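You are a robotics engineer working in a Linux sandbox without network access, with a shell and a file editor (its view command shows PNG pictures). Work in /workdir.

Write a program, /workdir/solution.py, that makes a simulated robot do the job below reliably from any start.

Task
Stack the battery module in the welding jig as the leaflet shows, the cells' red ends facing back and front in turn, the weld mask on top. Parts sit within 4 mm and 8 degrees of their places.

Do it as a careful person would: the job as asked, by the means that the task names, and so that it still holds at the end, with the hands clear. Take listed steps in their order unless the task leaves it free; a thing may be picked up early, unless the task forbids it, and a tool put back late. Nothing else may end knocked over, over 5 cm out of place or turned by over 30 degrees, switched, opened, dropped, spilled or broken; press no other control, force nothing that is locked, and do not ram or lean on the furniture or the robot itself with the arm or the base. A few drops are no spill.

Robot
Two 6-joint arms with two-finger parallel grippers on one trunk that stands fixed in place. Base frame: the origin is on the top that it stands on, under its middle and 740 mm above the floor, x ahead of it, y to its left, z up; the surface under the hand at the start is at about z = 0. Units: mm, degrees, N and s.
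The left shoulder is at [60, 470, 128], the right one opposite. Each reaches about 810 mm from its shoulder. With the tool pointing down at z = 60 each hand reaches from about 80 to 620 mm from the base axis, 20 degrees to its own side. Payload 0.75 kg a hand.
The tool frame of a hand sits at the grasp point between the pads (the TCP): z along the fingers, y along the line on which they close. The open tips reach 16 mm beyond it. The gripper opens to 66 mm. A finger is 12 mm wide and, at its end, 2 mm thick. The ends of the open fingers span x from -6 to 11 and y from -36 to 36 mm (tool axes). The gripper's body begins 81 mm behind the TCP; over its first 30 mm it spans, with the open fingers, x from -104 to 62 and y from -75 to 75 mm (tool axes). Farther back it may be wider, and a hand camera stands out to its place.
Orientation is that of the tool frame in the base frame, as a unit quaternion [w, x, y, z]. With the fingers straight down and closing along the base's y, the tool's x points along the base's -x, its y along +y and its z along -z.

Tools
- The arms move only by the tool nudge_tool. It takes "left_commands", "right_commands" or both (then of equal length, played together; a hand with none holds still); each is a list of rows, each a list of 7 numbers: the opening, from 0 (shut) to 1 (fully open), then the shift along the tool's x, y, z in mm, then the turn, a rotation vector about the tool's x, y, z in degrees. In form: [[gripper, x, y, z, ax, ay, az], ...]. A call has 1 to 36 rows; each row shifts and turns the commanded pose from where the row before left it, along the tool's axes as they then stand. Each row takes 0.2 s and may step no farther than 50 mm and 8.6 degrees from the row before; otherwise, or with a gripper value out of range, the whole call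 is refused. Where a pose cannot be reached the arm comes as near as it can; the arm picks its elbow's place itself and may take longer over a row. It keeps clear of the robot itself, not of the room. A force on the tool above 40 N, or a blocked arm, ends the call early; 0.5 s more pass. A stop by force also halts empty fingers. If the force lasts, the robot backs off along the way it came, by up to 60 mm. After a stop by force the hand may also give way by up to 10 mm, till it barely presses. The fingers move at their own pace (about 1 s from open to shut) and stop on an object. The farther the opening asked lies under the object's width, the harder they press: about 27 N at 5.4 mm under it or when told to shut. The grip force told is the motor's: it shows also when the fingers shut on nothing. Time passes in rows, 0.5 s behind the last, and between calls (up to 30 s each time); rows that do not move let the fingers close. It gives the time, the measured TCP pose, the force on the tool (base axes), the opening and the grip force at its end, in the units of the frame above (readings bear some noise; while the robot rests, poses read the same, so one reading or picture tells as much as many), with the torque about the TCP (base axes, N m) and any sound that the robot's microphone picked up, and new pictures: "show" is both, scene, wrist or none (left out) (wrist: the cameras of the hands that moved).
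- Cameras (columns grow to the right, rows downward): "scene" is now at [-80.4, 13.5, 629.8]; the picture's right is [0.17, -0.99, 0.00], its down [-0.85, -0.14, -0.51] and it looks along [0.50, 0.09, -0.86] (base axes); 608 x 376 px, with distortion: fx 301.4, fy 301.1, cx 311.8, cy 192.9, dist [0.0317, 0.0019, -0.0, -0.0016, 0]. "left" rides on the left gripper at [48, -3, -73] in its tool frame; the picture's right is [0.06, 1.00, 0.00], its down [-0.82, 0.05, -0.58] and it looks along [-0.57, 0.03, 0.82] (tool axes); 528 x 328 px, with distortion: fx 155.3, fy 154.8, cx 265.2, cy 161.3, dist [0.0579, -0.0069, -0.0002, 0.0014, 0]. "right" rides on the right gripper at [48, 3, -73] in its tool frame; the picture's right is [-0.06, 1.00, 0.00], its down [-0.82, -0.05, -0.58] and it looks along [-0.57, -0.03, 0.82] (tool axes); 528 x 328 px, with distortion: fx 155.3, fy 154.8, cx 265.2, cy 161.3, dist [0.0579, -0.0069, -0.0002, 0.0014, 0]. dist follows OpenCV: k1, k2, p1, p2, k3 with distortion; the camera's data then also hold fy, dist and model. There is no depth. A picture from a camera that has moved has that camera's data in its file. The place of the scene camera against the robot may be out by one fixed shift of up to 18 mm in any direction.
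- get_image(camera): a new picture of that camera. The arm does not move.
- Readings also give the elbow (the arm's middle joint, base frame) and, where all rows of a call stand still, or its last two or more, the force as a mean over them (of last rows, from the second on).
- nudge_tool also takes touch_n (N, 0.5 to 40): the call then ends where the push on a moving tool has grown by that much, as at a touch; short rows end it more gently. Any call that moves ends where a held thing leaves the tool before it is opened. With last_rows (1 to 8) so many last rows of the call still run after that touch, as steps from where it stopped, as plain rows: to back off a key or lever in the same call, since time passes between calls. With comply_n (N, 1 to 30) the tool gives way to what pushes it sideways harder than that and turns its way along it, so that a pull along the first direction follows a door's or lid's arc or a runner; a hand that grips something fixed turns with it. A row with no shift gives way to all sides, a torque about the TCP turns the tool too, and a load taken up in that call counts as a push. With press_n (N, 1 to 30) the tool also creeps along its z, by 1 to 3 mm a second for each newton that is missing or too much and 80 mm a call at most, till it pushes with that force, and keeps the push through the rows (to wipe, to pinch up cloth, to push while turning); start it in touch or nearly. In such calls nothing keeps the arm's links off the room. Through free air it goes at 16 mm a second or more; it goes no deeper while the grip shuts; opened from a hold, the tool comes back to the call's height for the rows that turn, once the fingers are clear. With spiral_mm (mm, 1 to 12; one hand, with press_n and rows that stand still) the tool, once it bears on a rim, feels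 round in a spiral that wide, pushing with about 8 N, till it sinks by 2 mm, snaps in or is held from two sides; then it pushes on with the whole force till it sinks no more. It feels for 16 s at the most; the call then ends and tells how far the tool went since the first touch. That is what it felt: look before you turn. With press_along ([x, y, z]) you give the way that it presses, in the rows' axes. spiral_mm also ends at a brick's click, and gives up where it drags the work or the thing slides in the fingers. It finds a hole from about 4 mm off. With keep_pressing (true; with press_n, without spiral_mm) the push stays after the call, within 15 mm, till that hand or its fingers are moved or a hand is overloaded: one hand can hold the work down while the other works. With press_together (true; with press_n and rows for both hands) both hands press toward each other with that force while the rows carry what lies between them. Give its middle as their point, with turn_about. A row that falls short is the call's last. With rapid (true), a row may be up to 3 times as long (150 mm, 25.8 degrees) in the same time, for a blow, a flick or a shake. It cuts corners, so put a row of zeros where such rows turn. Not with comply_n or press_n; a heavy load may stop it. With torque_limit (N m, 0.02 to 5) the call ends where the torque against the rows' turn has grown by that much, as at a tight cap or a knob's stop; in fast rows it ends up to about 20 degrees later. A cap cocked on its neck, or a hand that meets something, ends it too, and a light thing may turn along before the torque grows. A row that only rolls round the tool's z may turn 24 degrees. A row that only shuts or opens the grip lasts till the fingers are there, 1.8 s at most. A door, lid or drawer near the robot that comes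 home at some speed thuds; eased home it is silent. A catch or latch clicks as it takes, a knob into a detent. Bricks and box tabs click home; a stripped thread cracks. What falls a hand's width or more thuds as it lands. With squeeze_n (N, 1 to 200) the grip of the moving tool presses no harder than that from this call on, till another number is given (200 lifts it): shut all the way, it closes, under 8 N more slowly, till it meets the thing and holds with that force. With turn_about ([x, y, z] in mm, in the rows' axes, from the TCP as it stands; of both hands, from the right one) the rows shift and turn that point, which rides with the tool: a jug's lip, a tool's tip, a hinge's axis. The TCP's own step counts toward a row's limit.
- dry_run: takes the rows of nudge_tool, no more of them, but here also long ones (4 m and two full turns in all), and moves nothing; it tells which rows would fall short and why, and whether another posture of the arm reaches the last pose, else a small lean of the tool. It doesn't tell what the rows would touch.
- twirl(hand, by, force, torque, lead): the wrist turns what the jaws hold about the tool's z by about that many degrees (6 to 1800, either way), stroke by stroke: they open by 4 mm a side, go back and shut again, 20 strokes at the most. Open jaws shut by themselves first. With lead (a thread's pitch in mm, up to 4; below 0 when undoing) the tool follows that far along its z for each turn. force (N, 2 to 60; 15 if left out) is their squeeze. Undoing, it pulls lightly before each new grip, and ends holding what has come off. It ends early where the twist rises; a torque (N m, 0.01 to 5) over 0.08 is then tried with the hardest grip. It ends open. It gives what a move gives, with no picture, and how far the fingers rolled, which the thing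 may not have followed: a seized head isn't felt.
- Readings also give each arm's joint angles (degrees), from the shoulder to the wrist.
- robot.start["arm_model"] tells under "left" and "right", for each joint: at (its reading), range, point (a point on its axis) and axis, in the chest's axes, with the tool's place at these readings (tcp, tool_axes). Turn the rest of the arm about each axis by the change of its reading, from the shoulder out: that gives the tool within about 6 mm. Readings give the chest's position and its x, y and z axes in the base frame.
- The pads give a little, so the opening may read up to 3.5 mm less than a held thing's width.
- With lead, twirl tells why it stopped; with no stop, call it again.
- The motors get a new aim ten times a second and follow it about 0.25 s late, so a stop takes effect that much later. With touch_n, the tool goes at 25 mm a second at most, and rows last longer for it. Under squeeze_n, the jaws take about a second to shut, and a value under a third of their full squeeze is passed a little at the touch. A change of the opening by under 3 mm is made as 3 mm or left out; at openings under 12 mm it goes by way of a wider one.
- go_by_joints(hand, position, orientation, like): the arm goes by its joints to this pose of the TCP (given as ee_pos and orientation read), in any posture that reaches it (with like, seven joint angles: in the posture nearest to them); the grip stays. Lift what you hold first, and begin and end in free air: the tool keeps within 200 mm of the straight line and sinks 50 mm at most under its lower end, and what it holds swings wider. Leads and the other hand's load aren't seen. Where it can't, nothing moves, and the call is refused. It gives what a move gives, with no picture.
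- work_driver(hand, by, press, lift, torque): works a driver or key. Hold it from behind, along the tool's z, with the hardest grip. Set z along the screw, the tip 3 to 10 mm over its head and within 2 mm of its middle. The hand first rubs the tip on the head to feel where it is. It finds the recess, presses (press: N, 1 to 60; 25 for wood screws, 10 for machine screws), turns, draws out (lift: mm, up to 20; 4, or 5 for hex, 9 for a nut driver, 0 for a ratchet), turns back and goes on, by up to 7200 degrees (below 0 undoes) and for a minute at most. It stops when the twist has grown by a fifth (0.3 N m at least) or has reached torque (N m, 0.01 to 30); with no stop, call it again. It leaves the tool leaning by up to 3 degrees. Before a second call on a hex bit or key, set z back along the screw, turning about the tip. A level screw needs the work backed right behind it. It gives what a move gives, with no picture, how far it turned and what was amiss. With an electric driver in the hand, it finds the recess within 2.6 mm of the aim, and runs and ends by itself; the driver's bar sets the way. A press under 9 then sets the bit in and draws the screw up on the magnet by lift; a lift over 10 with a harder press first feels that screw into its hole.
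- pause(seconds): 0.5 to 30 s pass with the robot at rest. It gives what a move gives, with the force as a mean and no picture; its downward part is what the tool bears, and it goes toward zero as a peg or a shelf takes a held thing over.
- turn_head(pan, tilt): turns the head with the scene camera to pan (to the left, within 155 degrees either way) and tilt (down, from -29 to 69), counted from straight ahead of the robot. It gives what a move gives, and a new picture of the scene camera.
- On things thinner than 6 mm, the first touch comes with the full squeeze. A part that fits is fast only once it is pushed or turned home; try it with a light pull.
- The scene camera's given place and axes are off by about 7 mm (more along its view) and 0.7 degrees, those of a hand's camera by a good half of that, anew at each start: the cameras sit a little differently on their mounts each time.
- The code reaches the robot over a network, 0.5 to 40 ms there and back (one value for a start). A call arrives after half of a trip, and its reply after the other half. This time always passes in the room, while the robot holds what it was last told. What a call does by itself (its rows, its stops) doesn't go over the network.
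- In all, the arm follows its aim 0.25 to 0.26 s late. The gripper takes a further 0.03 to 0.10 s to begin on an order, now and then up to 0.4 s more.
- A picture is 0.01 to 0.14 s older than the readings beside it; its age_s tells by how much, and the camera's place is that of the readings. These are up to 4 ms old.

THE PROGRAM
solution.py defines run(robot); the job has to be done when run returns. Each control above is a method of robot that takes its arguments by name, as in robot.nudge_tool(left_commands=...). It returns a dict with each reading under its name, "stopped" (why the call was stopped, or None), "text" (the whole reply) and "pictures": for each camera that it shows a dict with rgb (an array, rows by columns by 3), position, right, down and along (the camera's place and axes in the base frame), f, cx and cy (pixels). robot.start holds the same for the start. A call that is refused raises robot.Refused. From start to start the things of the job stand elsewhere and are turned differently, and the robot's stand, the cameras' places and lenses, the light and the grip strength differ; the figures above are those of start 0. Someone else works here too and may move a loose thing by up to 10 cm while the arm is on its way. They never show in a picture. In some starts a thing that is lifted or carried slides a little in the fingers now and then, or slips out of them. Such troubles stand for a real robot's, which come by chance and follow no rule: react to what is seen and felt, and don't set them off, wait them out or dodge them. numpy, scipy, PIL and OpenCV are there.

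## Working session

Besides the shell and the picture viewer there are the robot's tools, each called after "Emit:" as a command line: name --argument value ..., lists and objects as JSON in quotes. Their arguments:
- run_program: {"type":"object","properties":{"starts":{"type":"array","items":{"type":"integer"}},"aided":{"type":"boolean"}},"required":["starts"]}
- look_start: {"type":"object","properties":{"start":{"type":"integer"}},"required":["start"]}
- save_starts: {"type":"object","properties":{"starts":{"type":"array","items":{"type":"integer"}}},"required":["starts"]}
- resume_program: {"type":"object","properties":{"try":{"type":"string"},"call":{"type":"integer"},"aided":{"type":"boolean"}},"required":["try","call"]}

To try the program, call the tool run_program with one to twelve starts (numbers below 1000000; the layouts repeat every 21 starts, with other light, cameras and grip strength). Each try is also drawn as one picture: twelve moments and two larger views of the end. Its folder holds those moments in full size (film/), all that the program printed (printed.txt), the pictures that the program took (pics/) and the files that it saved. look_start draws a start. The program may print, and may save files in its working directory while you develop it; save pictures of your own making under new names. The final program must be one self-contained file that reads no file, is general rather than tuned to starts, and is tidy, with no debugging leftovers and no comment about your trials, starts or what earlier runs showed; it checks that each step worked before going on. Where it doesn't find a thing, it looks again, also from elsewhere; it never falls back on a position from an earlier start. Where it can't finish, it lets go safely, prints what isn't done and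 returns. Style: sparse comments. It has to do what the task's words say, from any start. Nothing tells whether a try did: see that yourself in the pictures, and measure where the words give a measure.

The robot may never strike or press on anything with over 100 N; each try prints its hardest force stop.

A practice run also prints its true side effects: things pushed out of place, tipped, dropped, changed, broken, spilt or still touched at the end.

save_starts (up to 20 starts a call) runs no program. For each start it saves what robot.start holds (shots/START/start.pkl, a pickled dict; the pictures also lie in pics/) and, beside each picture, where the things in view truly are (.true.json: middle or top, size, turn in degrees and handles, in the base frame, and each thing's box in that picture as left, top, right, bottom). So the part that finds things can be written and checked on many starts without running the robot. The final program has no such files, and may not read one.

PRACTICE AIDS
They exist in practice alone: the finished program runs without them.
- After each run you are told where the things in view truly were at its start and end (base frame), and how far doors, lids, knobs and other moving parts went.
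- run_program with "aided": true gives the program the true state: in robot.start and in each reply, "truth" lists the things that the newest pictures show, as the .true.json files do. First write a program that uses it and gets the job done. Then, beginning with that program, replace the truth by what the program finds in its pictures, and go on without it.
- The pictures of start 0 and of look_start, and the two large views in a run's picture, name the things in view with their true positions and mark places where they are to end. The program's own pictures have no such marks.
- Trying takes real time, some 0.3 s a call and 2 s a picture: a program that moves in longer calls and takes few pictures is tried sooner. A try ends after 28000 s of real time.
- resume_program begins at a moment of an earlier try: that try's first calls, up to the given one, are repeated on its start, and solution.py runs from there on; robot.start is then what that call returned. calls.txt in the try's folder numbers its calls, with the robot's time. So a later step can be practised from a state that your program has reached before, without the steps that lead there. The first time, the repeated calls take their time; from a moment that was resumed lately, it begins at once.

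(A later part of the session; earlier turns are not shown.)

```bash
cd /workdir; cat src/h_rig.py
```

```text
# ---------------------------------------------------------------- moving about and finding things

class Rig:
    """The robot in its surroundings."""

    def __init__(self, robot):
        self.robot = robot
        self.world = World(robot)
        self.belief, self.arms = self.world.belief, self.world.arms
        self.body, self.tested = Room(self.world), {}
        self.jig, self.todo = None, []

    def cramped(self, arm, q):
        return q[2] > 136 or self.body.clearance(arm.chain.fk(q), WIDE_HAND, floor=False) < 35

    def barred(self, arm, joints):
        """Which of these joint positions the robot would refuse as too near its own body."""
        return arm.refused(joints) if any(self.cramped(arm, q) for q in joints) else np.zeros(len(joints), bool)

    def squeeze(self, arm, tool, rise, width):
        """The cost of how near the robot's own body is on the way down to a pose of the tool."""
        key = (arm.hand, *np.round(tool[:3, 3] / 3), *np.round(tool[:3, :2].ravel() * 20), rise // 3, width)
        if key not in self.tested:
            self.clear_for(arm)
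            # A dry run reckons with the fingers as they stand.
            if not arm.held and not width - 3 < arm.width < width + 12:
                self.park(arm)
                arm.set_opening(width)
            way = min((np.r_[body - tool[:2, 3], 0] for body in (0, arm.shoulder[:2])), key=norm)
            joints = [arm.joints_for(pose(nearer * way / norm(way)) @ raised(tool, h)) for nearer in (2, 8) for h in (rise, rise / 2, 0)]
            joints = list(itertools.takewhile(lambda q: q is not None, joints))
            free = np.argmax([*arm.refused(joints), True]) if joints else 0
            self.tested[key] = 1 if free == 6 else 6 if free >= 3 else np.inf
        return self.tested[key]

    def clearance(self, arm):
        """The least gap round a hand and its load, as a function of the tool's pose."""
        room = Room(self.world)
        if not arm.held:
            balls = hand_balls(max(arm.width, arm.opening))
            return lambda T: room.clearance(T, balls)
        load = shape_balls(arm.held.shape, self.belief[arm.held])
        balls = np.concatenate([hand_balls(arm.width), load])
        return lambda T: min(room.clearance(T, balls), foot_gap(apply(T, load[:, :3])).min())

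    def drive(self, arm, T):
        goal = arm.joints_for(T)
        if goal is None:
            raise Trouble('a pose is out of reach')

        def wary(joints):
            """Between its ends, a route should still be free with the elbow folded a little more."""
            away = np.minimum(*(np.abs(joints - end).max(1) for end in (arm.q, goal)))
            return self.barred(arm, joints + np.outer(np.minimum(away / 5, 3), np.eye(6)[2]))

        way = route(arm, goal, self.clearance(arm), wary) or route(arm, goal, self.clearance(arm), lambda joints: self.barred(arm, joints))
        if not way:
            raise Trouble('there is no clear way')
        arm.travel(way)

    def park(self, arm):
        if not arm.parked:
            self.drive(arm, pose([330, arm.shoulder[1], 320], rot([0, -10, 0]) @ DOWN))
            arm.parked = True

    def clear_for(self, arm):
        for other in self.arms:
            if other is not arm:
                self.park(other)

    def go(self, arm, T):
        self.clear_for(arm)
        arm.parked = False
        self.drive(arm, T)

    def vantage(self, arm, point, heading, slant, distances, margin=35):
        """A pose in free air from which the hand's camera sees the point, or None."""
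        clearance, turn = self.clearance(arm), rot([0, 0, heading])
        for distance in distances:
            for lean in (slant - 10, slant - 20, slant):
                T = pose(point + turn @ rot([0, -slant, 0]) @ [0, 0, distance], turn @ rot([0, -lean, 0]) @ DOWN)
                T = T @ pose(-MOUNT[arm.hand][:3, 3])
                q = arm.joints_for(T)
                if q is not None and q[2] > 25 and clearance(T) > margin and not self.cramped(arm, q):
                    return T

    def side_views(self, arm, point):
        """The other hand's picture along the jig of what this hand holds, if it has room for one."""
        other = next(a for a in self.arms if a is not arm)
        if other.parked:
            headings = yaw_of(self.belief[self.jig]) - np.sign(other.shoulder[1]) * np.array([82, 70])
            poses = [T for T in (self.vantage(other, point, heading, 54, (320, 350)) for heading in headings) if T is not None]
            if not poses:
                return []
            other.parked, other.opening = False, OPEN
            self.drive(other, poses[0])
        view, balls = other.look(), hand_balls(arm.width)
        for part in (balls[balls[:, 3] == 0], balls[balls[:, 3] > 0]):
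            cv2.fillConvexPoly(view.hidden, cv2.convexHull(np.round(view.pixels(apply(arm.tool(), part[:, :3]))).astype(np.int32)), 1)
        return [view] if self.world.see(view, self.jig, .3) else []

    def overview(self, pan=0.0, tilt=58.0):
        for arm in self.arms:
            with contextlib.suppress(Trouble):
                self.park(arm)
        view = self.world.head.look(pan, tilt)
        if self.jig:
            self.world.see(view, self.jig, .25)
        return view

    def close_view(self, point, distances, unlike=()):
        """A hand's picture of a point on the table, from another side than the views `unlike`, or None."""
        around = apply(pose(point), [(x, y, 3) for x in (-20, 20) for y in (-20, 20)])
        ways = []
        for arm in (a for a in self.arms if not a.held):
            way = point[:2] - arm.shoulder[:2]
            for turn in (0, 45, -45, 90, -90, 140, -140):
                for slant in (0, -15, 15, 30, 45):
                    T = self.vantage(arm, point, np.degrees(np.arctan2(way[1], way[0])) + turn, slant, distances, 25)
                    if T is not None:
                        eye = apply(T, MOUNT[arm.hand][:3, 3])
                        hidden = sum(blocked(apply(inv(B), eye), apply(inv(B), around), t.shape.boxes).sum()
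                                     for t in self.world.known() for B in [self.world.where(t)])
                        alike = sum(max(0, .8 - norm(unit(eye - point) - unit(view.T[:3, 3] - point))) for view in unlike)
                        ways.append((norm(eye - point) + 60 * hidden + 500 * alike + abs(turn) / 6 + abs(slant) / 2 + norm(way) / 20, arm, T))
                if ways and min(w[0] for w in ways) < distances[0] + 45:
                    break
        for _, arm, T in sorted(ways, key=lambda w: w[0])[:3]:
            with contextlib.suppress(Trouble):
                self.go(arm, T)
                return arm.look()

    def landmark(self, kind, xs, ys, sigmas):
        """Finds a thing by its outline with the head, from any of these rough places; returns it and the picture."""
        for pan, tilt in ((0, 58), (10, 50), (-10, 66), (-10, 45)):
            view = self.overview(pan, tilt)
            guesses = [inv(view.T) @ pose([x, y, 0]) for x in xs for y in ys]
            fit = hunt(view, SHAPES[kind], guesses, spread([13, 13, 4, .5, .5, sigmas[5]]))
            note(kind, fit.score, fit.seen, untwist(view.T @ fit.T))  #dev
            if fit and fit.score > .33:
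                thing = self.world.add(kind, flat(view.T @ fit.T, 0), sigmas)
                self.world.see(view, thing, .25)
                return thing, view
        raise Trouble(f'the {kind} was not found')

    def survey(self):
        world = self.world
        for arm in self.arms:
            world.see_fingers(arm.view(self.robot.start['pictures'][arm.hand]))
        across = range(-120, 121, 60)
        self.jig, _ = self.landmark('jig', range(140, 321, 60), across, [15, 15, .3, .05, .05, 2.5])
        self.landmark('leaflet', range(380, 621, 60), across, [15, 15, 2, .3, .3, 3])
        table, view = self.landmark('table', range(560, 861, 60), across, [15, 15, 2, .2, .2, 1.5])
        x, y = self.belief[table][:2, 3]
        world.area = (-60, x - 25, y - TABLE_HALF + 22, y + TABLE_HALF - 22)
        for kind in ('tray', 'rack', 'carrier', 'mask'):
            thing = world.add(kind)
            if thing.shape.holds:
                part, spots, z = thing.shape.holds
                for x, y in spots:
                    world.add(part, pose([x, y, z]), [1.2, 1.2, .5, .7, .7, 1.5], thing)
            score, T = sweep(view, thing.shape.marks, world.area, range(0, thing.shape.period, 4))[0]
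            note('sweep', kind, score, untwist(T))  #dev
            if score > .25:
                world.locate(thing, T, ROUGH)
                world.see(view, thing, .3)
        for kind in ('link',) * 4 + LINKS:
            world.add(kind)
        for arm in self.arms:
            self.calibrate(arm)
        with contextlib.suppress(Trouble):
            self.search([t for t in world.things if t.lost and t.kind not in LINKS])
            self.search([t for t in world.things if t.lost], limit=3)

    def calibrate(self, arm):
        """Learns the errors of an arm's joints from views of the jig."""
        side, seen = np.sign(arm.shoulder[1]), 0
        for heading, slant in ((-80, 38), (-140, 28), (-60, 12), (0, 35), (60, 5)):
            point = apply(self.belief[self.jig], [0, side * 50, 50])
            T = self.vantage(arm, point, side * heading, slant, (250, 280, 310))
            with contextlib.suppress(Trouble):
                if T is not None:
                    self.go(arm, T)
                    seen += self.world.see(arm.look(), self.jig)
        note('offsets', arm.hand, seen, self.belief[arm.offset], untwist(self.belief[self.jig]))  #dev
        if not seen:
            raise Trouble(f'the {arm.hand} hand does not see the jig')

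    def views(self, near):
        """Pictures to search in: of the place `near`, from the head, then from the hands all over the table."""
        if near is not None:
            yield self.close_view(np.r_[near[:2], 0], (240, 280))
        yield self.overview()
        jig = self.belief[self.jig][:2, 3]
        behind = [self.world.where(t)[:2, 3] * (1 + 130 / norm(self.world.where(t)[:2, 3])) for t in self.world.known() if t.shape.holds]
        for point in [jig + [125, 70], jig + [125, -70], *behind, *((x, y) for y in (-480, -240, 0, 240, 480) for x in (520, 300, 80))]:
            if Room(self.world).clearance(pose([*point, 10]), np.zeros((1, 4)), floor=False) > 0:
                yield self.close_view(np.r_[point, 0], (230, 270, 320))
        yield self.overview(15, 50)
        yield self.overview(-15, 50)

    def search(self, things, near=None, limit=None):
        """Looks till these things are all known."""
        world, tried = self.world, []
        views = itertools.islice(self.views(near), limit)
        while any(t.lost for t in things):
            view = next(views, False)
            if view is False:
                return
            kinds = {t.kind: t for t in things if t.lost and view}
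            leads = [(score, kind, T) for kind, t in kinds.items() for score, T in world.leads(view, t, count=7 if kind == 'link' else 2)]
            note('leads', *(f'{k} {s:.2f} {T[:2, 3]}' for s, k, T in leads if s > .1))  #dev
            for score, kind, T in sorted(leads, key=lambda lead: -lead[0]):
                thing = next((t for t in things if t.lost and t.kind == kind), None)
                taken = [world.where(t)[:2, 3] for t in world.known() if t.kind in LINKS] + [p for k, p in tried if k == kind]
                if thing and score > .22 and all(norm(T[:2, 3] - p) > 25 for p in taken):
                    tried.append((kind, T[:2, 3]))
                    (self.examine if thing.shape.skin and (thing.handled or not thing.shape.marks) else self.inspect)(thing, T)

    def inspect(self, thing, T):
        """Follows up a lead to a flat thing with close views."""
        views = []
        for _ in range(1 + thing.handled):
            view = self.close_view(T[:3, 3], (150, 180, 210, 250) if thing.kind in LINKS else (220, 250, 280, 320), views)
            leads = [lead for score, lead in self.world.leads(view, thing, square(T[:3, 3], 40), 2) if score > .15] if view else ()
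            if not leads or any(self.world.confirm(view, thing, lead) for lead in leads):
                return
            views.append(view)

    def examine(self, thing, T):
        """Follows up a lead to a part that may lie in any way, with views from three sides."""
        world, shape, views = self.world, thing.shape, []

        def tumble(views):
            return world.tumble(views, thing, square(apply(T, shape.middle), shape.foot.max() + 80))

        def evidence(T):
            world.locate(thing, T, np.zeros(6))
            self.belief.loosen(thing, spread([3] * 6, pose(shape.middle)))
            return np.array([world.match(view, thing)[1].evidence() for view in views])

        for _ in range(3):
            view = self.close_view(apply(T, shape.middle), (220, 250, 280, 320), views)
            if view:
                views.append(view)
                score, T = tumble(views)
            if not views or score < .15:
                return
        poses = [T, *(tumble(views[k:] + views[:k])[1] for k in range(1, len(views)))]
        poses += [T @ pose(yaw=180) for T in poses if shape.period == 360]
        each = evidence(max(poses, key=lambda T: evidence(T).sum()))
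        thing.lost = (each > 10).sum() < 2 or not [k for k in np.argsort(-each) if world.see(views[k], thing)]
        note('  tumble', score, each, thing.lost, apply(self.belief[thing], thing.shape.middle), self.belief[thing][2, :3])  #dev
        T, lying = self.belief[thing], shape.toppled(self.belief[thing])
        if not thing.lost and np.abs(apply(T, shape.corners) - apply(lying, shape.corners)).max() < 4.5:
            world.lay(thing, lying)
```

```bash
cd /workdir; cat src/i_job.py
```

```text
# ---------------------------------------------------------------- the job

class Place:
    """Where a part is to be put: its pose in the base, and the rims it passes on the way down.

    A rim is its height over the seat and the edges of the part's underside that may be tipped in first."""

    def __init__(self, base, T, rims=()):
        self.base, self.T, self.rims = base, T, rims
        self.height = rims[0][0] if rims else 0


class Setting:
    """Putting down the part that an arm holds."""

    def __init__(self, job, arm, place, turn):
        self.job, self.world, self.arm, self.thing, self.place = job, job.world, arm, arm.held, place
        self.turn = pose(R=place.T[:3, :3]) @ pose(yaw=turn)

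    def seat(self):
        return self.job.seat(self.place) @ pose(R=self.place.T[:3, :3].T)

    def tool(self, height=0, motion=np.eye(4)):
        return self.seat() @ raised(motion, height) @ self.turn @ inv(self.world.belief[self.thing])

    def point(self, edge=(0, 0, 0)):
        return apply(self.world.belief[self.thing] @ inv(self.turn), edge)

    def height(self):
        return (inv(self.seat()) @ self.world.where(self.thing))[2, 3]

    def highest(self):
        """How far the highest corner of the underside is over its seat."""
        foot = self.thing.shape.foot
        return (apply(inv(self.seat()) @ self.world.where(self.thing), foot) - apply(self.turn, foot))[:, 2].max()

    def look(self):
        views = [self.arm.look()]
        if self.place.base:
            self.world.see(views[0], self.place.base, .35)
        # The hand's own camera sees a plate edge-on.
        if self.thing.kind == 'plate' and self.place.base is self.job.jig and self.height() > 40:
            views[:0] = self.job.side_views(self.arm, apply(self.seat(), [0, 0, 135]))
        self.job.check_held(self.arm, views, exact=bool(self.place.base))

    def come_over(self):
        """Brings the part level over its place; again, if it has swung in the fingers on the way."""
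        for _ in range(3):
            heights = self.place.height + np.arange(42 if self.thing.kind == 'plate' else 22 + self.thing.shape.foot.max() // 8, 8, -4)
            height = next((h for h in heights if self.arm.joints_for(self.tool(h + 4)) is not None), heights[-1])
            self.job.go(self.arm, self.tool(height))
            self.look()
            if tilt_of(self.world.where(self.thing) @ inv(self.seat() @ self.turn)) < 7:
                return

    def hover(self, height):
        self.arm.move(self.tool(height), 8)
        self.arm.touching = False
        self.look()

    def peck(self, rim, shift):
        """Hovers just over the rim and dips."""
        for _ in range(2):
            ready = self.arm.settle(self.tool(rim + 2.5, pose(shift)), self.point(), across=.55, turn=.7, tries=6)
            if ready:
                break
        note('  peck', ready, self.arm.miss(self.tool(rim + 2.5), self.point()))  #dev
        self.arm.plunge(self.height() - rim + 6, self.point())

    def tip_in(self, rim, edge):
        """Dips one edge in, slides it against its wall, and rights the part on the way down."""
        edge = np.array(edge, float)
        way = edge / norm(edge)

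        def tool(tilt, offset, depth):
            R = rot(np.cross([0, 0, 1], way) * tilt * np.degrees(2 / norm(edge)))
            return self.tool(rim - depth, pose(edge + offset * way, R) @ pose(-edge))

        path = [tool(*step) for step in ((1, -3, -3), (1, -3, 2), (1, 2.5, 2.2), (.6, 2.5, 5), (0, 2, 10), (0, 0, 14))]
        if any(self.arm.joints_for(T, self.arm.q) is None for T in path):
            return self.peck(rim, (0, 0, 0))
        self.arm.move(path[0], 6)
        self.arm.settle(path[0], self.point(edge), across=1.5, height=2, turn=1.5, tries=3)
        self.arm.settle(path[1], self.point(edge), across=1.5, height=.8, turn=1.5, tries=3)
        note('  tipped', self.arm.miss(path[1], self.point(edge)))  #dev
        self.arm.travel(self.arm.line(path[1], path[2]), 3)
        self.arm.touching = True
        note('  slid', self.arm.miss(path[1], self.point(edge)))  #dev
        self.arm.travel([q for a, b in zip(path[2:], path[3:]) for q in self.arm.line(a, b)], 4)

    def enter(self, rim, edges):
        shifts = [(0, 0, 0)] * 3 + [(0, .7, 0), (0, -.7, 0), (.7, 0, 0), (-.7, 0, 0), (0, 1.3, 0), (0, -1.3, 0), (0, 0, 0)]
        for attempt, shift in enumerate(shifts):
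            self.hover(rim + 6)
            if edges and attempt % 3 < 2:
                self.tip_in(rim, edges[attempt % len(edges)])
            else:
                self.peck(rim, shift)
            if self.height() < rim - 2:
                self.look()
            note('entry', rim, attempt, self.height() - rim, self.highest() - rim, self.arm.miss(self.tool(self.height()), self.point()))  #dev
            if self.highest() < rim - 1.5:
                return
        raise Trouble(f'the {self.thing.kind} does not go in')

    def sink(self):
        """Goes down to the seat by stages, and gives up where the part catches."""
        for _ in range(6):
            if self.height() > 12:
                goal = max(self.height() - 18, 4)
                self.arm.move(self.tool(goal), 6)
                miss = self.arm.miss(self.tool(goal), self.point())
                note('  sink', goal, miss)  #dev
                if miss[2] < -11 or norm(miss[:2]) > 7:
                    return False
        for attempt, shift in enumerate(((0, 0, 0), (0, 0, 0), (0, 2, 0), (0, -2, 0), (2, 0, 0), (-2, 0, 0))):
            if attempt:
                self.arm.move(self.tool(self.height() + 2), 4)
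            self.arm.move(self.tool(-3 - min(attempt, 2), pose(shift)), 4)
            self.arm.touching = True
            self.look()
            note('seat', self.height(), self.highest(), self.arm.miss(self.tool(), self.point()))  #dev
            if self.highest() < (min(2.4 + .4 * attempt, 3.6) if self.place.base else 4.5 + attempt):
                return True
        return False

    def lower(self):
        for _ in range(3):
            for rim, edges in self.place.rims:
                self.enter(rim, edges)
            if self.sink():
                return self.arm.relax()
        raise Trouble(f'the {self.thing.kind} does not go down')


class Job(Rig):

    # ---- planning

    def seat(self, place):
        return self.belief[place.base] @ place.T if place.base else place.T

    def access(self, arm, tool, rise, width, room, up=UP):
        """The cost of coming straight down to a pose of the tool."""
        if abs(tool[:3, 1] @ up) > .4 or tool[2, 2] > .1:
            return np.inf
        balls, q, cost, cramped = hand_balls(width), None, 0.0, False
        for T in (raised(tool, height, up) for height in (0, rise / 2, rise)):
            gap = room.clearance(T, balls)
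            q = arm.joints_for(T, q) if gap >= 1.5 else None
            if q is None or q[2] < 20:
                return np.inf
            margin = np.minimum(q - arm.chain.low, arm.chain.high - q).min()
            cost = max(cost, max(0, 42 - q[2]) ** 2 / 60 + max(0, 8 - margin) / 2 + max(0, 5 - gap))
            cramped = cramped or self.cramped(arm, q)
        return cost + (self.squeeze(arm, tool, rise, width) if cramped else 0)

    @staticmethod
    def depth(thing, hold, up=UP):
        """How far the fingertips reach down a thing, with the tool at the pose `hold` in its frame."""
        return ((thing.shape.corners - apply(hold, TIPS)) @ up).max()

    def takes(self, thing, start, skew=False):
        """Ways to take a thing at the pose `start`: cost, arm and grip."""
        fallen, ways = not upright(start), []
        room = Room(self.world, [thing], [(thing.shape, start)] if fallen else [])
        for grip, arm in itertools.product((g for g in thing.shape.grips if (bool(g.skew), g.rescue) == (skew, fallen)), self.arms):
            if skew and sum(way[0] < grip.cost + 8 for way in ways) > 4:
                break
            tool, up, own_up = grip.way_in(start)
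            if up[2] > .6:
                cost = grip.cost + fallen * (tilt_of(tool @ pose(R=DOWN)) / 30) ** 2 + 4 * thing.tried.count((arm, grip))
                cost += self.access(arm, tool, self.depth(thing, grip.T, own_up) + grip.rise, grip.gap, room, up)
                ways += [(cost + norm(start[:2, 3] - arm.shoulder[:2]) / 100, arm, grip)] * int(cost < np.inf)
        return sorted(ways, key=lambda way: way[0])

    def plan(self, thing, takes, place):
        """The best of these ways to carry a thing to a place: cost, thing, arm, grip, and the turn of one that has no front."""
        room, best = Room(self.world, [thing]), (np.inf,)
        for cost, arm, grip in takes:
            if cost > best[0] or grip.rescue and place.base and (thing.kind != 'plate' or grip.lean > 20):
                continue
            for turn in range(0, 360, thing.shape.period):
                tool = self.seat(place) @ pose(yaw=turn) @ grip.T
                total = cost + self.access(arm, tool, place.height + 18, grip.release, room)
                if total < best[0]:
                    best = total, thing, arm, grip, turn
        return best

    def stops(self, thing, anywhere=False):
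        """Places where one hand may leave a thing for the other, the best first."""
        world = self.world
        if thing.kind == 'plate':
            taken = [self.belief[t][1, 3] for t in world.known() if t.base is self.jig and t is not thing]
            free = sorted((y for y in SLOTS if all(abs(y - other) > 10 for other in taken)), key=lambda y: abs(y + self.belief[self.jig][1, 3]))
            yield from (Place(self.jig, pose([0, y, FLOOR]), [(WALL_TOP - FLOOR, ())]) for y in free)
            if not anywhere:
                return
        room, balls = Room(world, [thing]), shape_balls(thing.shape)
        spots = [(x, y) for x in range(60, 441, 20) for y in range(-160, 161, 20)]
        spots.sort(key=lambda p: np.hypot(p[0] - 60, abs(p[1]) + 470))
        fallen = thing.holder.grip.rescue if thing.holder else not upright(world.where(thing))
        rests = thing.shape.rests[:3 if fallen else 1]
        for rest, (margin, stride) in itertools.product(rests, ((40, 1), (20, 3))):
            poses = (pose([x, y, 0], yaw=yaw) @ rest for x, y in spots[::stride] for yaw in range(0, thing.shape.period if upright(rest) else 360, 45))
            yield from itertools.islice((Place(None, T) for T in poses if room.clearance(T, balls, floor=False) >= margin), 80)

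    def leads_on(self, thing, stop, place):
        """Whether a thing left at a stop can go on well: to its place, or if it lies there, towards standing up."""
        start = self.seat(stop)
        ways = self.takes(thing, start)
        return self.plan(thing, ways, place)[0] < 13 if upright(start) else any(grip.lean < tilt_of(start) - 35 for _, _, grip in ways)

    def pushes(self, thing):
        """Ways to push a thing with a fingertip to where a hand can take it: arm, opening, the tool's first pose, and its shift."""
        T, room, crowd = self.world.where(thing), Room(self.world, [thing]), Room(self.world)
        body, hands = shape_balls(thing.shape, T), {opening: hand_balls(opening) for opening in (12, OPEN)}
        middle, top = body[:, :3].mean(0) * [1, 1, 0], body[:, 2].max()

        def tools(heading, distance):
            turn = pose(middle, yaw=heading)
            along, beside, z = apply(inv(turn), body[:, :3]).T
            slants = [(roll, -lean, 0) for lean in (0, 20, 40) for roll in (0, 22, -22)]
            fingers = itertools.product((.4, .6, .8), slants, range(0, 360, 45), ((12, 0), (OPEN, 1), (OPEN, -1)), (4, 8))
            for share, slant, yaw, (opening, side), back in fingers:
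                rear = along[(z > share * top) & (abs(beside) < 10)].min(initial=0)
                tool = turn @ pose([rear - back, 0, share * top], rot([0, 0, yaw]) @ rot(slant) @ DOWN)
                tool, shift = tool @ pose(-TIPS - [0, side * opening / 2, 0]), (distance + back) * turn[:3, 0]
                stages = [(crowd, tool), (room, pose(shift) @ tool), (room, pose(shift / 2) @ tool)]
                if all(r.clearance(at, hands[opening]) > 2 for r, at in stages):
                    yield from ((arm, opening, tool, shift) for arm in self.arms
                                if all(self.access(arm, at, top + 15, opening, r) < 14 for r, at in stages[:2]))

        for distance, heading in itertools.product((30, 60, 100, 150, 210), range(0, 360, 15)):
            path = [pose(s * rot([0, 0, heading])[:, 0]) for s in np.linspace(0, distance, 6)]
            gaps = [room.clearance(shift, body, floor=False) for shift in path]
            if min(gaps) > min(gaps[0], 5) - 1 and gaps[-1] > 12 and self.takes(thing, thing.shape.toppled(path[-1] @ T)):
                yield from tools(heading, distance)

    # ---- handling

    def sight(self, arm, thing, doubt, wide=None, need=None):
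        """A hand's picture that shows a thing where it is expected."""
        world, view = self.world, arm.look()
        if not thing.base or world.see(view, thing.base, .28) or thing.base is self.jig:
            if world.see_either(view, thing, spread(doubt), spread(wide)) if wide else world.see(view, thing, need, spread(doubt)):
                return view
        raise Missing(thing)

    def check_held(self, arm, views, exact=True):
        """Makes sure that the fingers still have their thing, and sees how it sits in them."""
        if arm.width < arm.grip.least:
            raise Trouble(f'the {arm.held.kind} slipped out')
        if not self.world.see_held(views, arm.held) and exact and arm.held.kind not in LINKS:
            raise Trouble(f'the {arm.held.kind} sits askew in the fingers')

    def pick(self, arm, thing, grip):
        note('carry', thing.kind, arm.hand, untwist(self.world.where(thing)), 'lean', grip.lean, grip.most, grip.skew, grip.rescue)  #dev
        world = self.world
        _, up, own_up = grip.way_in(world.where(thing))
        depth = self.depth(thing, grip.T, own_up)
        loose = np.array([1, 1, 1, .5, .5, .5] if grip.rescue else [1, 1, .2, .05, .05, 1])

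        def tool(height=0):
            return raised(grip.way_in(world.where(thing))[0], height, up)

        thing.tried.append((arm, grip))
        arm.opening = grip.gap
        self.go(arm, tool(depth + grip.rise))
        self.sight(arm, thing, 1.5 * loose, None if thing.base or grip.rescue else [6, 6, .3, .1, .1, 7])
        arm.move(tool(depth + 8))
        view = self.sight(arm, thing, .3 * loose, need=thing.shape.need - .12)
        if not grip.rescue and world.mistaken(view, thing):
            raise Trouble(f'the {thing.kind} lies otherwise than it seemed')
        arm.settle(tool(depth + 5), across=1.2, height=2.5, turn=1.2)
        arm.move(tool(1), 8)
        # Fingertips that are a little low catch in the carrier's holes.
        for height in (0, 2) if thing.kind == 'carrier' else (0,):
            if height:
                arm.set_opening(grip.gap)
            arm.settle(tool(height), across=.9, height=.9, turn=.8)
            note('grip miss', arm.miss(tool(), TIPS))  #dev
            thing.handled = True
            arm.set_opening(0)
            note('width', arm.width)  #dev
            if arm.width < grip.most:
                break
        if not grip.least < arm.width < grip.most:
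            raise Trouble(f'the fingers did not get the {thing.kind}')
        rims = [(thing.base.shape.top - thing.base.shape.holds[2], ())] if thing.base and thing.base.shape.holds else ()
        home = thing.place or Place(thing.base, self.belief[thing] if grip.rescue else flat(self.belief[thing]), rims)
        miss = untwist(inv(PADS) @ inv(arm.tool()) @ world.where(thing) @ grip.approach @ PADS) * [1, 0, 1, 0, 1, 0]
        held = PADS @ twist(miss) @ inv(PADS) @ inv(grip.T)
        self.belief.set(thing, held, spread([1, .2, .8, .5 + grip.skew / 5, 1.5, .6 + grip.skew / 3], inv(held) @ PADS))
        thing.holder, thing.base, arm.held, arm.grip = arm, None, thing, grip
        thing.haunts = [home]
        if not home.base and foot_gap(apply(home.T, shape_balls(thing.shape)[:, :3])).min() < 5:
            self.draw_out(arm)
            home.T = flat(world.where(thing) @ inv(home.T), 0) @ home.T
        arm.rise(min(35, depth + grip.rise))
        self.check_held(arm, [arm.look()])
        left = self.depth(thing, inv(self.belief[thing]), own_up)
        note('depth', depth, left)  #dev
        if left < .5 * depth:
            raise Trouble(f'the {thing.kind} hangs too low in the fingers')

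    def draw_out(self, arm):
        """Draws a part out from under the foot of an arm, just clear of the table."""
        room, load = Room(self.world, [self.world.stand]), shape_balls(arm.held.shape, self.belief[arm.held])
        X = apply(arm.tool(), load[:, :3])
        start, ways = raised(arm.tool(), np.clip(24 - X[foot_gap(X) < max(foot_gap(X).min(), 0) + 5, 2].max(), 0, 10)), []
        for heading, distance, yaw in itertools.product(range(0, 360, 20), range(10, 101, 10), (0, -12, 12)):
            shift = distance * rot([0, 0, heading])[:, 0]
            path = [pose(start[:3, 3] + s * shift, rot([0, 0, s * yaw]) @ start[:3, :3]) for s in (.25, .5, .75, 1)]
            gaps = [foot_gap(apply(T, load[:, :3])).min() for T in (start, *path)]
            if gaps[-1] > 12 and min(gaps) > gaps[0] - 1:
                toll = sum(max(0, 12 - room.clearance(T, load, floor=False)) ** 2 for T in path)
                ways.append((distance + 2 * abs(yaw) + toll, path[-1]))
        for _, goal in sorted(ways, key=lambda way: way[0]):
            if self.access(arm, goal, 35, arm.width, Room(self.world)) < 14:
                note('  draw', _, goal[:3, 3] - arm.tool()[:3, 3], yaw_of(goal @ inv(start)))  #dev
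                arm.move(start, 4)
                return arm.travel(arm.line(start, goal), 6)

    def shove(self, thing):
        """Pushes a thing that no hand can take out into the open, and leaves it to be looked for afresh."""
        for arm, opening, tool, shift in itertools.islice(self.pushes(thing), 1):
            note('shove', thing.kind, arm.hand, opening, untwist(tool), shift)  #dev
            beside, rise = inv(self.world.where(thing)) @ tool, shape_balls(thing.shape, self.world.where(thing))[:, 2].max() + 15
            arm.opening, thing.handled = opening, True
            self.go(arm, raised(tool, rise))
            self.world.see(arm.look(), thing, doubt=spread([1.5, 1.5, 1.5, .7, .7, .7]))
            tool = pose((self.world.where(thing) @ beside)[:3, 3], tool[:3, :3])
            arm.settle(raised(tool, rise - 8), across=1.2, height=2.5, turn=1.5)
            for goal in (tool, pose(shift) @ tool, pose(shift - 5 * unit(shift)) @ tool):
                arm.move(goal, 5)
            self.back_off(arm)
        thing.lost, thing.haunts = True, []

    def put(self, arm, place, turn=0):
        thing, setting = arm.held, Setting(self, arm, place, turn)
        note('put', thing.kind, bool(place.base), untwist(place.T))  #dev
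        thing.haunts = [place, *thing.haunts[-1:]]
        setting.come_over()
        setting.lower()
        arm.set_opening(arm.grip.release)
        thing.holder, arm.held, thing.place = None, None, place
        sigmas = [.8, .8, 1.2, .7, .7, 1] if place.base else [2, 2, .5, .2, .2, 2 + arm.grip.skew / 3]
        self.world.locate(thing, place.T @ pose(yaw=turn), sigmas, place.base)
        arm.rise(self.depth(thing, arm.grip.T, self.belief[thing][2, :3]) + 20)
        # What has been righted, or seems not to sit, is looked at afresh.
        thing.lost = arm.grip.rescue and not place.base
        if not thing.lost:
            self.sight(arm, thing, [0] * 6, [2, 2, 4, 3, 3, 3])
            thing.lost = place.base is self.jig and not self.sits(thing, place)
        note('placed', thing.kind, untwist(inv(place.T @ pose(yaw=turn)) @ self.belief[thing]))  #dev

    def sits(self, thing, place):
        miss = untwist(inv(self.seat(place)) @ self.world.where(thing))
        return norm(miss[:3]) < 3 and np.hypot(norm(miss[3:5]), wrap(miss[5], thing.shape.period)) < 5

    def bring(self, things, place):
        """Carries one of the things to the place, or, where no hand can do so well, to a stop on the way."""
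        world = self.world
        takes = {t: self.takes(t, world.where(t)) for t in things}
        direct = min((self.plan(t, takes[t], place) for t in things), key=lambda plan: plan[0])
        for thing in sorted(things, key=lambda t: takes[t][0][0] if takes[t] else np.inf) if direct[0] > 14 else ():
            ways = takes[thing]
            if not ways or ways[0][0] > 13:
                ways = sorted(ways + self.takes(thing, world.where(thing), skew=True), key=lambda way: way[0])
            ways = [way for way in ways if way[0] < ways[0][0] + 10][:40]
            for stop in self.stops(thing) if ways else ():
                first = self.plan(thing, ways, stop)
                if first[0] < min(direct[0], ways[0][0] + 10) and self.leads_on(thing, stop, place):
                    _, _, arm, grip, _ = first
                    self.pick(arm, thing, grip)
                    self.set_down(arm, [stop], lambda other: self.leads_on(thing, other, place))
                    return thing.tried.clear()
        if direct[0] == np.inf:
            for thing in (t for t in things if not t.base):
                self.shove(thing)
            raise Trouble(f'no hand can bring the {things[0].kind} to its place')
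        _, thing, arm, grip, turn = direct
        self.pick(arm, thing, grip)
        self.put(arm, place, turn)

    def set_down(self, arm, places, suits=lambda place: True, anywhere=False):
        """Puts what an arm holds in one of these places, or at another stop."""
        thing, room, tries = arm.held, Room(self.world), 0
        for place, turn in itertools.product([*places, *self.stops(thing, anywhere)], range(0, 360, thing.shape.period)):
            if tries > (2 if place.base else 5):
                continue
            if self.access(arm, Setting(self, arm, place, turn).tool(), place.height + 22, arm.grip.release, room) < 14 and suits(place):
                try:
                    return self.put(arm, place, turn)
                except Trouble:
                    tries += 1
                    self.back_off(arm)
                    if not arm.held:
                        raise
        raise Trouble(f'the {thing.kind} cannot be put down')

    def unload(self, arm, anywhere=False):
        """Puts what an arm holds back where it was, or elsewhere."""
        try:
            if arm.held:
                self.set_down(arm, [] if arm.grip.rescue else arm.held.haunts[-1:], anywhere=anywhere)
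        except Trouble:
            if not arm.held or arm.held.kind == 'plate' and not anywhere:
                raise
            self.shed(arm)

    def shed(self, arm):
        """Lets go of a load that cannot be held level, after lowering it so that the table turns it back."""
        thing, room = arm.held, Room(self.world)
        swing = rotvec((self.belief[thing] @ arm.grip.T)[:3, :3])[1]
        height = 25 + thing.shape.foot.max() * abs(np.sin(swing * RAD))
        for stop in self.stops(thing, anywhere=True):
            tool = stop.T @ inv(swung(-swing) @ self.belief[thing])
            if not stop.base and self.access(arm, tool, height, arm.grip.release, room) < 14:
                note('shed', thing.kind, swing, untwist(stop.T))  #dev
                self.go(arm, raised(tool, height))
                with contextlib.suppress(Trouble):
                    arm.move(raised(tool, -2), 5)
                arm.relax()
                arm.set_opening(arm.grip.release)
                self.lose(arm)
                return self.back_off(arm)
        raise Trouble(f'the {thing.kind} cannot be put down')

    def lose(self, arm):
        thing, T = arm.held, self.world.where(arm.held)
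        thing.holder = arm.held = thing.place = None
        self.world.locate(thing, T, ROUGH)
        thing.lost = True

    def back_off(self, arm):
        """Lifts a hand straight up, till it and its load are clear."""
        arm.relax()
        if arm.held and arm.width < arm.grip.least:
            self.lose(arm)
        if not arm.held and arm.opening == 0:
            arm.set_opening(min(OPEN, arm.width + 10))
        balls = hand_balls(max(arm.width, arm.opening))
        if arm.held:
            balls = np.concatenate([balls, shape_balls(arm.held.shape, self.belief[arm.held])])
        for _ in range(8):
            if Room(self.world).clearance(arm.tool(), balls) > 12 or arm.rise(20) < 10:
                break

    def recover(self, trouble):
        for arm in self.arms:
            if not arm.parked:
                self.back_off(arm)
            self.unload(arm)
        if isinstance(trouble, Missing):
            thing, base = trouble.thing, trouble.thing.base
            if base and base.shape.holds:
                view = self.close_view(self.world.where(base)[:3, 3], (240, 280, 320))
                if not (view and self.world.see(view, base, doubt=spread([3, 3, 0, 0, 0, 2]))):
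                    thing = base
            if base and thing is not base:
                thing.haunts.insert(0, thing.place or Place(base, self.belief[thing]))
            thing.lost = True

    def refind(self, thing):
        """Looks for a lost thing in the places where it may have settled, then everywhere."""
        world, last = self.world, self.world.where(thing)[:3, 3]
        for place in (p for p in thing.haunts if (p.base or p is thing.place) and norm(self.seat(p)[:2, 3] - last[:2]) < 60):
            view = self.close_view(apply(self.seat(place), [0, 0, thing.shape.top]), (150, 180, 210, 250))
            if view:
                if place.base:
                    world.see(view, place.base, .35)
                world.locate(thing, place.T, [3, 3, 3, 2, 2, 3], place.base)
                thing.lost, thing.place = not world.see(view, thing, .46 if thing.kind == 'plate' else None), place
                if not thing.lost:
                    return
        thing.haunts, thing.place = [], None
        self.search([thing], last if last.any() else None)

    def fill(self, kind, place):
        world, failures, pending = self.world, 0, None
        for _ in range(18):
            try:
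                if pending:
                    self.recover(pending)
                    pending = None
                wanted = [t for t in world.things if t.kind == kind and not t.done]
                for thing in world.things:
                    if thing.lost and (thing.shape.holds and any(t.base is thing for t in wanted) or thing in wanted and thing.haunts):
                        self.refind(thing)
                if not any(t in world.known() for t in wanted):
                    self.refind(wanted[0])
                things = [t for t in wanted if t in world.known()]
                if not things:
                    raise Trouble(f'no {kind} was found')
                there = [t for t in things if t.place is place]
                if there and self.sits(there[0], place):
                    there[0].done = True
                    return
                self.bring(there or things, place)
            except Trouble as trouble:
                note('TROUBLE', trouble)  #dev
                failures, pending = failures + 1, trouble
                if failures > 8:
                    raise
        raise Trouble(f'the {kind} does not sit right')

    def steps(self):
        def at(x, y, z, rims, yaw=0):
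            return Place(self.jig, pose([x, y, z], yaw=yaw), rims)

        def cell(k):
            top = (108, [(0, np.sign(BAYS[k]) * 14, 0)]) if k in (0, 5) else (102, [(0, 14, 0), (0, -14, 0)])
            return at(0, BAYS[k], FLOOR, [top, (WALL_TOP - FLOOR, [(28, 0, 0), (-28, 0, 0)])], 180 * (k % 2))

        def link(x, y):
            return at(x, y, FLOOR + 113.2, [(6.8, ())])

        side = np.sign(self.belief[next(t for t in self.world.things if t.kind == 'rack')][1, 3])
        return [*(('plate', at(0, y, FLOOR, [(WALL_TOP - FLOOR, ())])) for y in SLOTS * -side),
                *(('cell', cell(k)) for k in (0, 2, 4, 1, 3, 5)),
                ('carrier', at(0, 0, FLOOR + 108.6, [(39.4, ())])),
                *(('link', link(STUD_X, y)) for y in SLOTS[::2]),
                *(('link', link(-STUD_X, y)) for y in SLOTS[1::2]),
                ('black link', link(-STUD_X, 3 * PITCH)), ('red link', link(-STUD_X, -3 * PITCH)),
                ('mask', at(0, 0, FLOOR + 115.2, [(16.4, ())]))]

    def work(self):
        self.survey()
        self.todo = self.steps()
        self.finish()

    def finish(self):
        while self.todo:
            checkpoint(self)  #dev
            self.fill(*self.todo[0])
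            self.todo.pop(0)

    def withdraw(self):
        """Leaves both hands empty and clear."""
        for arm in self.arms:
            for step in (self.back_off, lambda arm: self.unload(arm, anywhere=True), self.back_off, self.park):
                try:
                    if arm.held or not arm.parked:
                        step(arm)
                except Trouble as trouble:
                    print(f'While withdrawing, {trouble}.')


def run(robot):
    job = Job(robot)
    try:
        job.work()
    except Trouble as trouble:
        left = ', '.join(kind for kind, _ in job.todo) or 'all parts'
        print(f'Stopped because {trouble}. Not placed: {left}.')
    job.withdraw()
```

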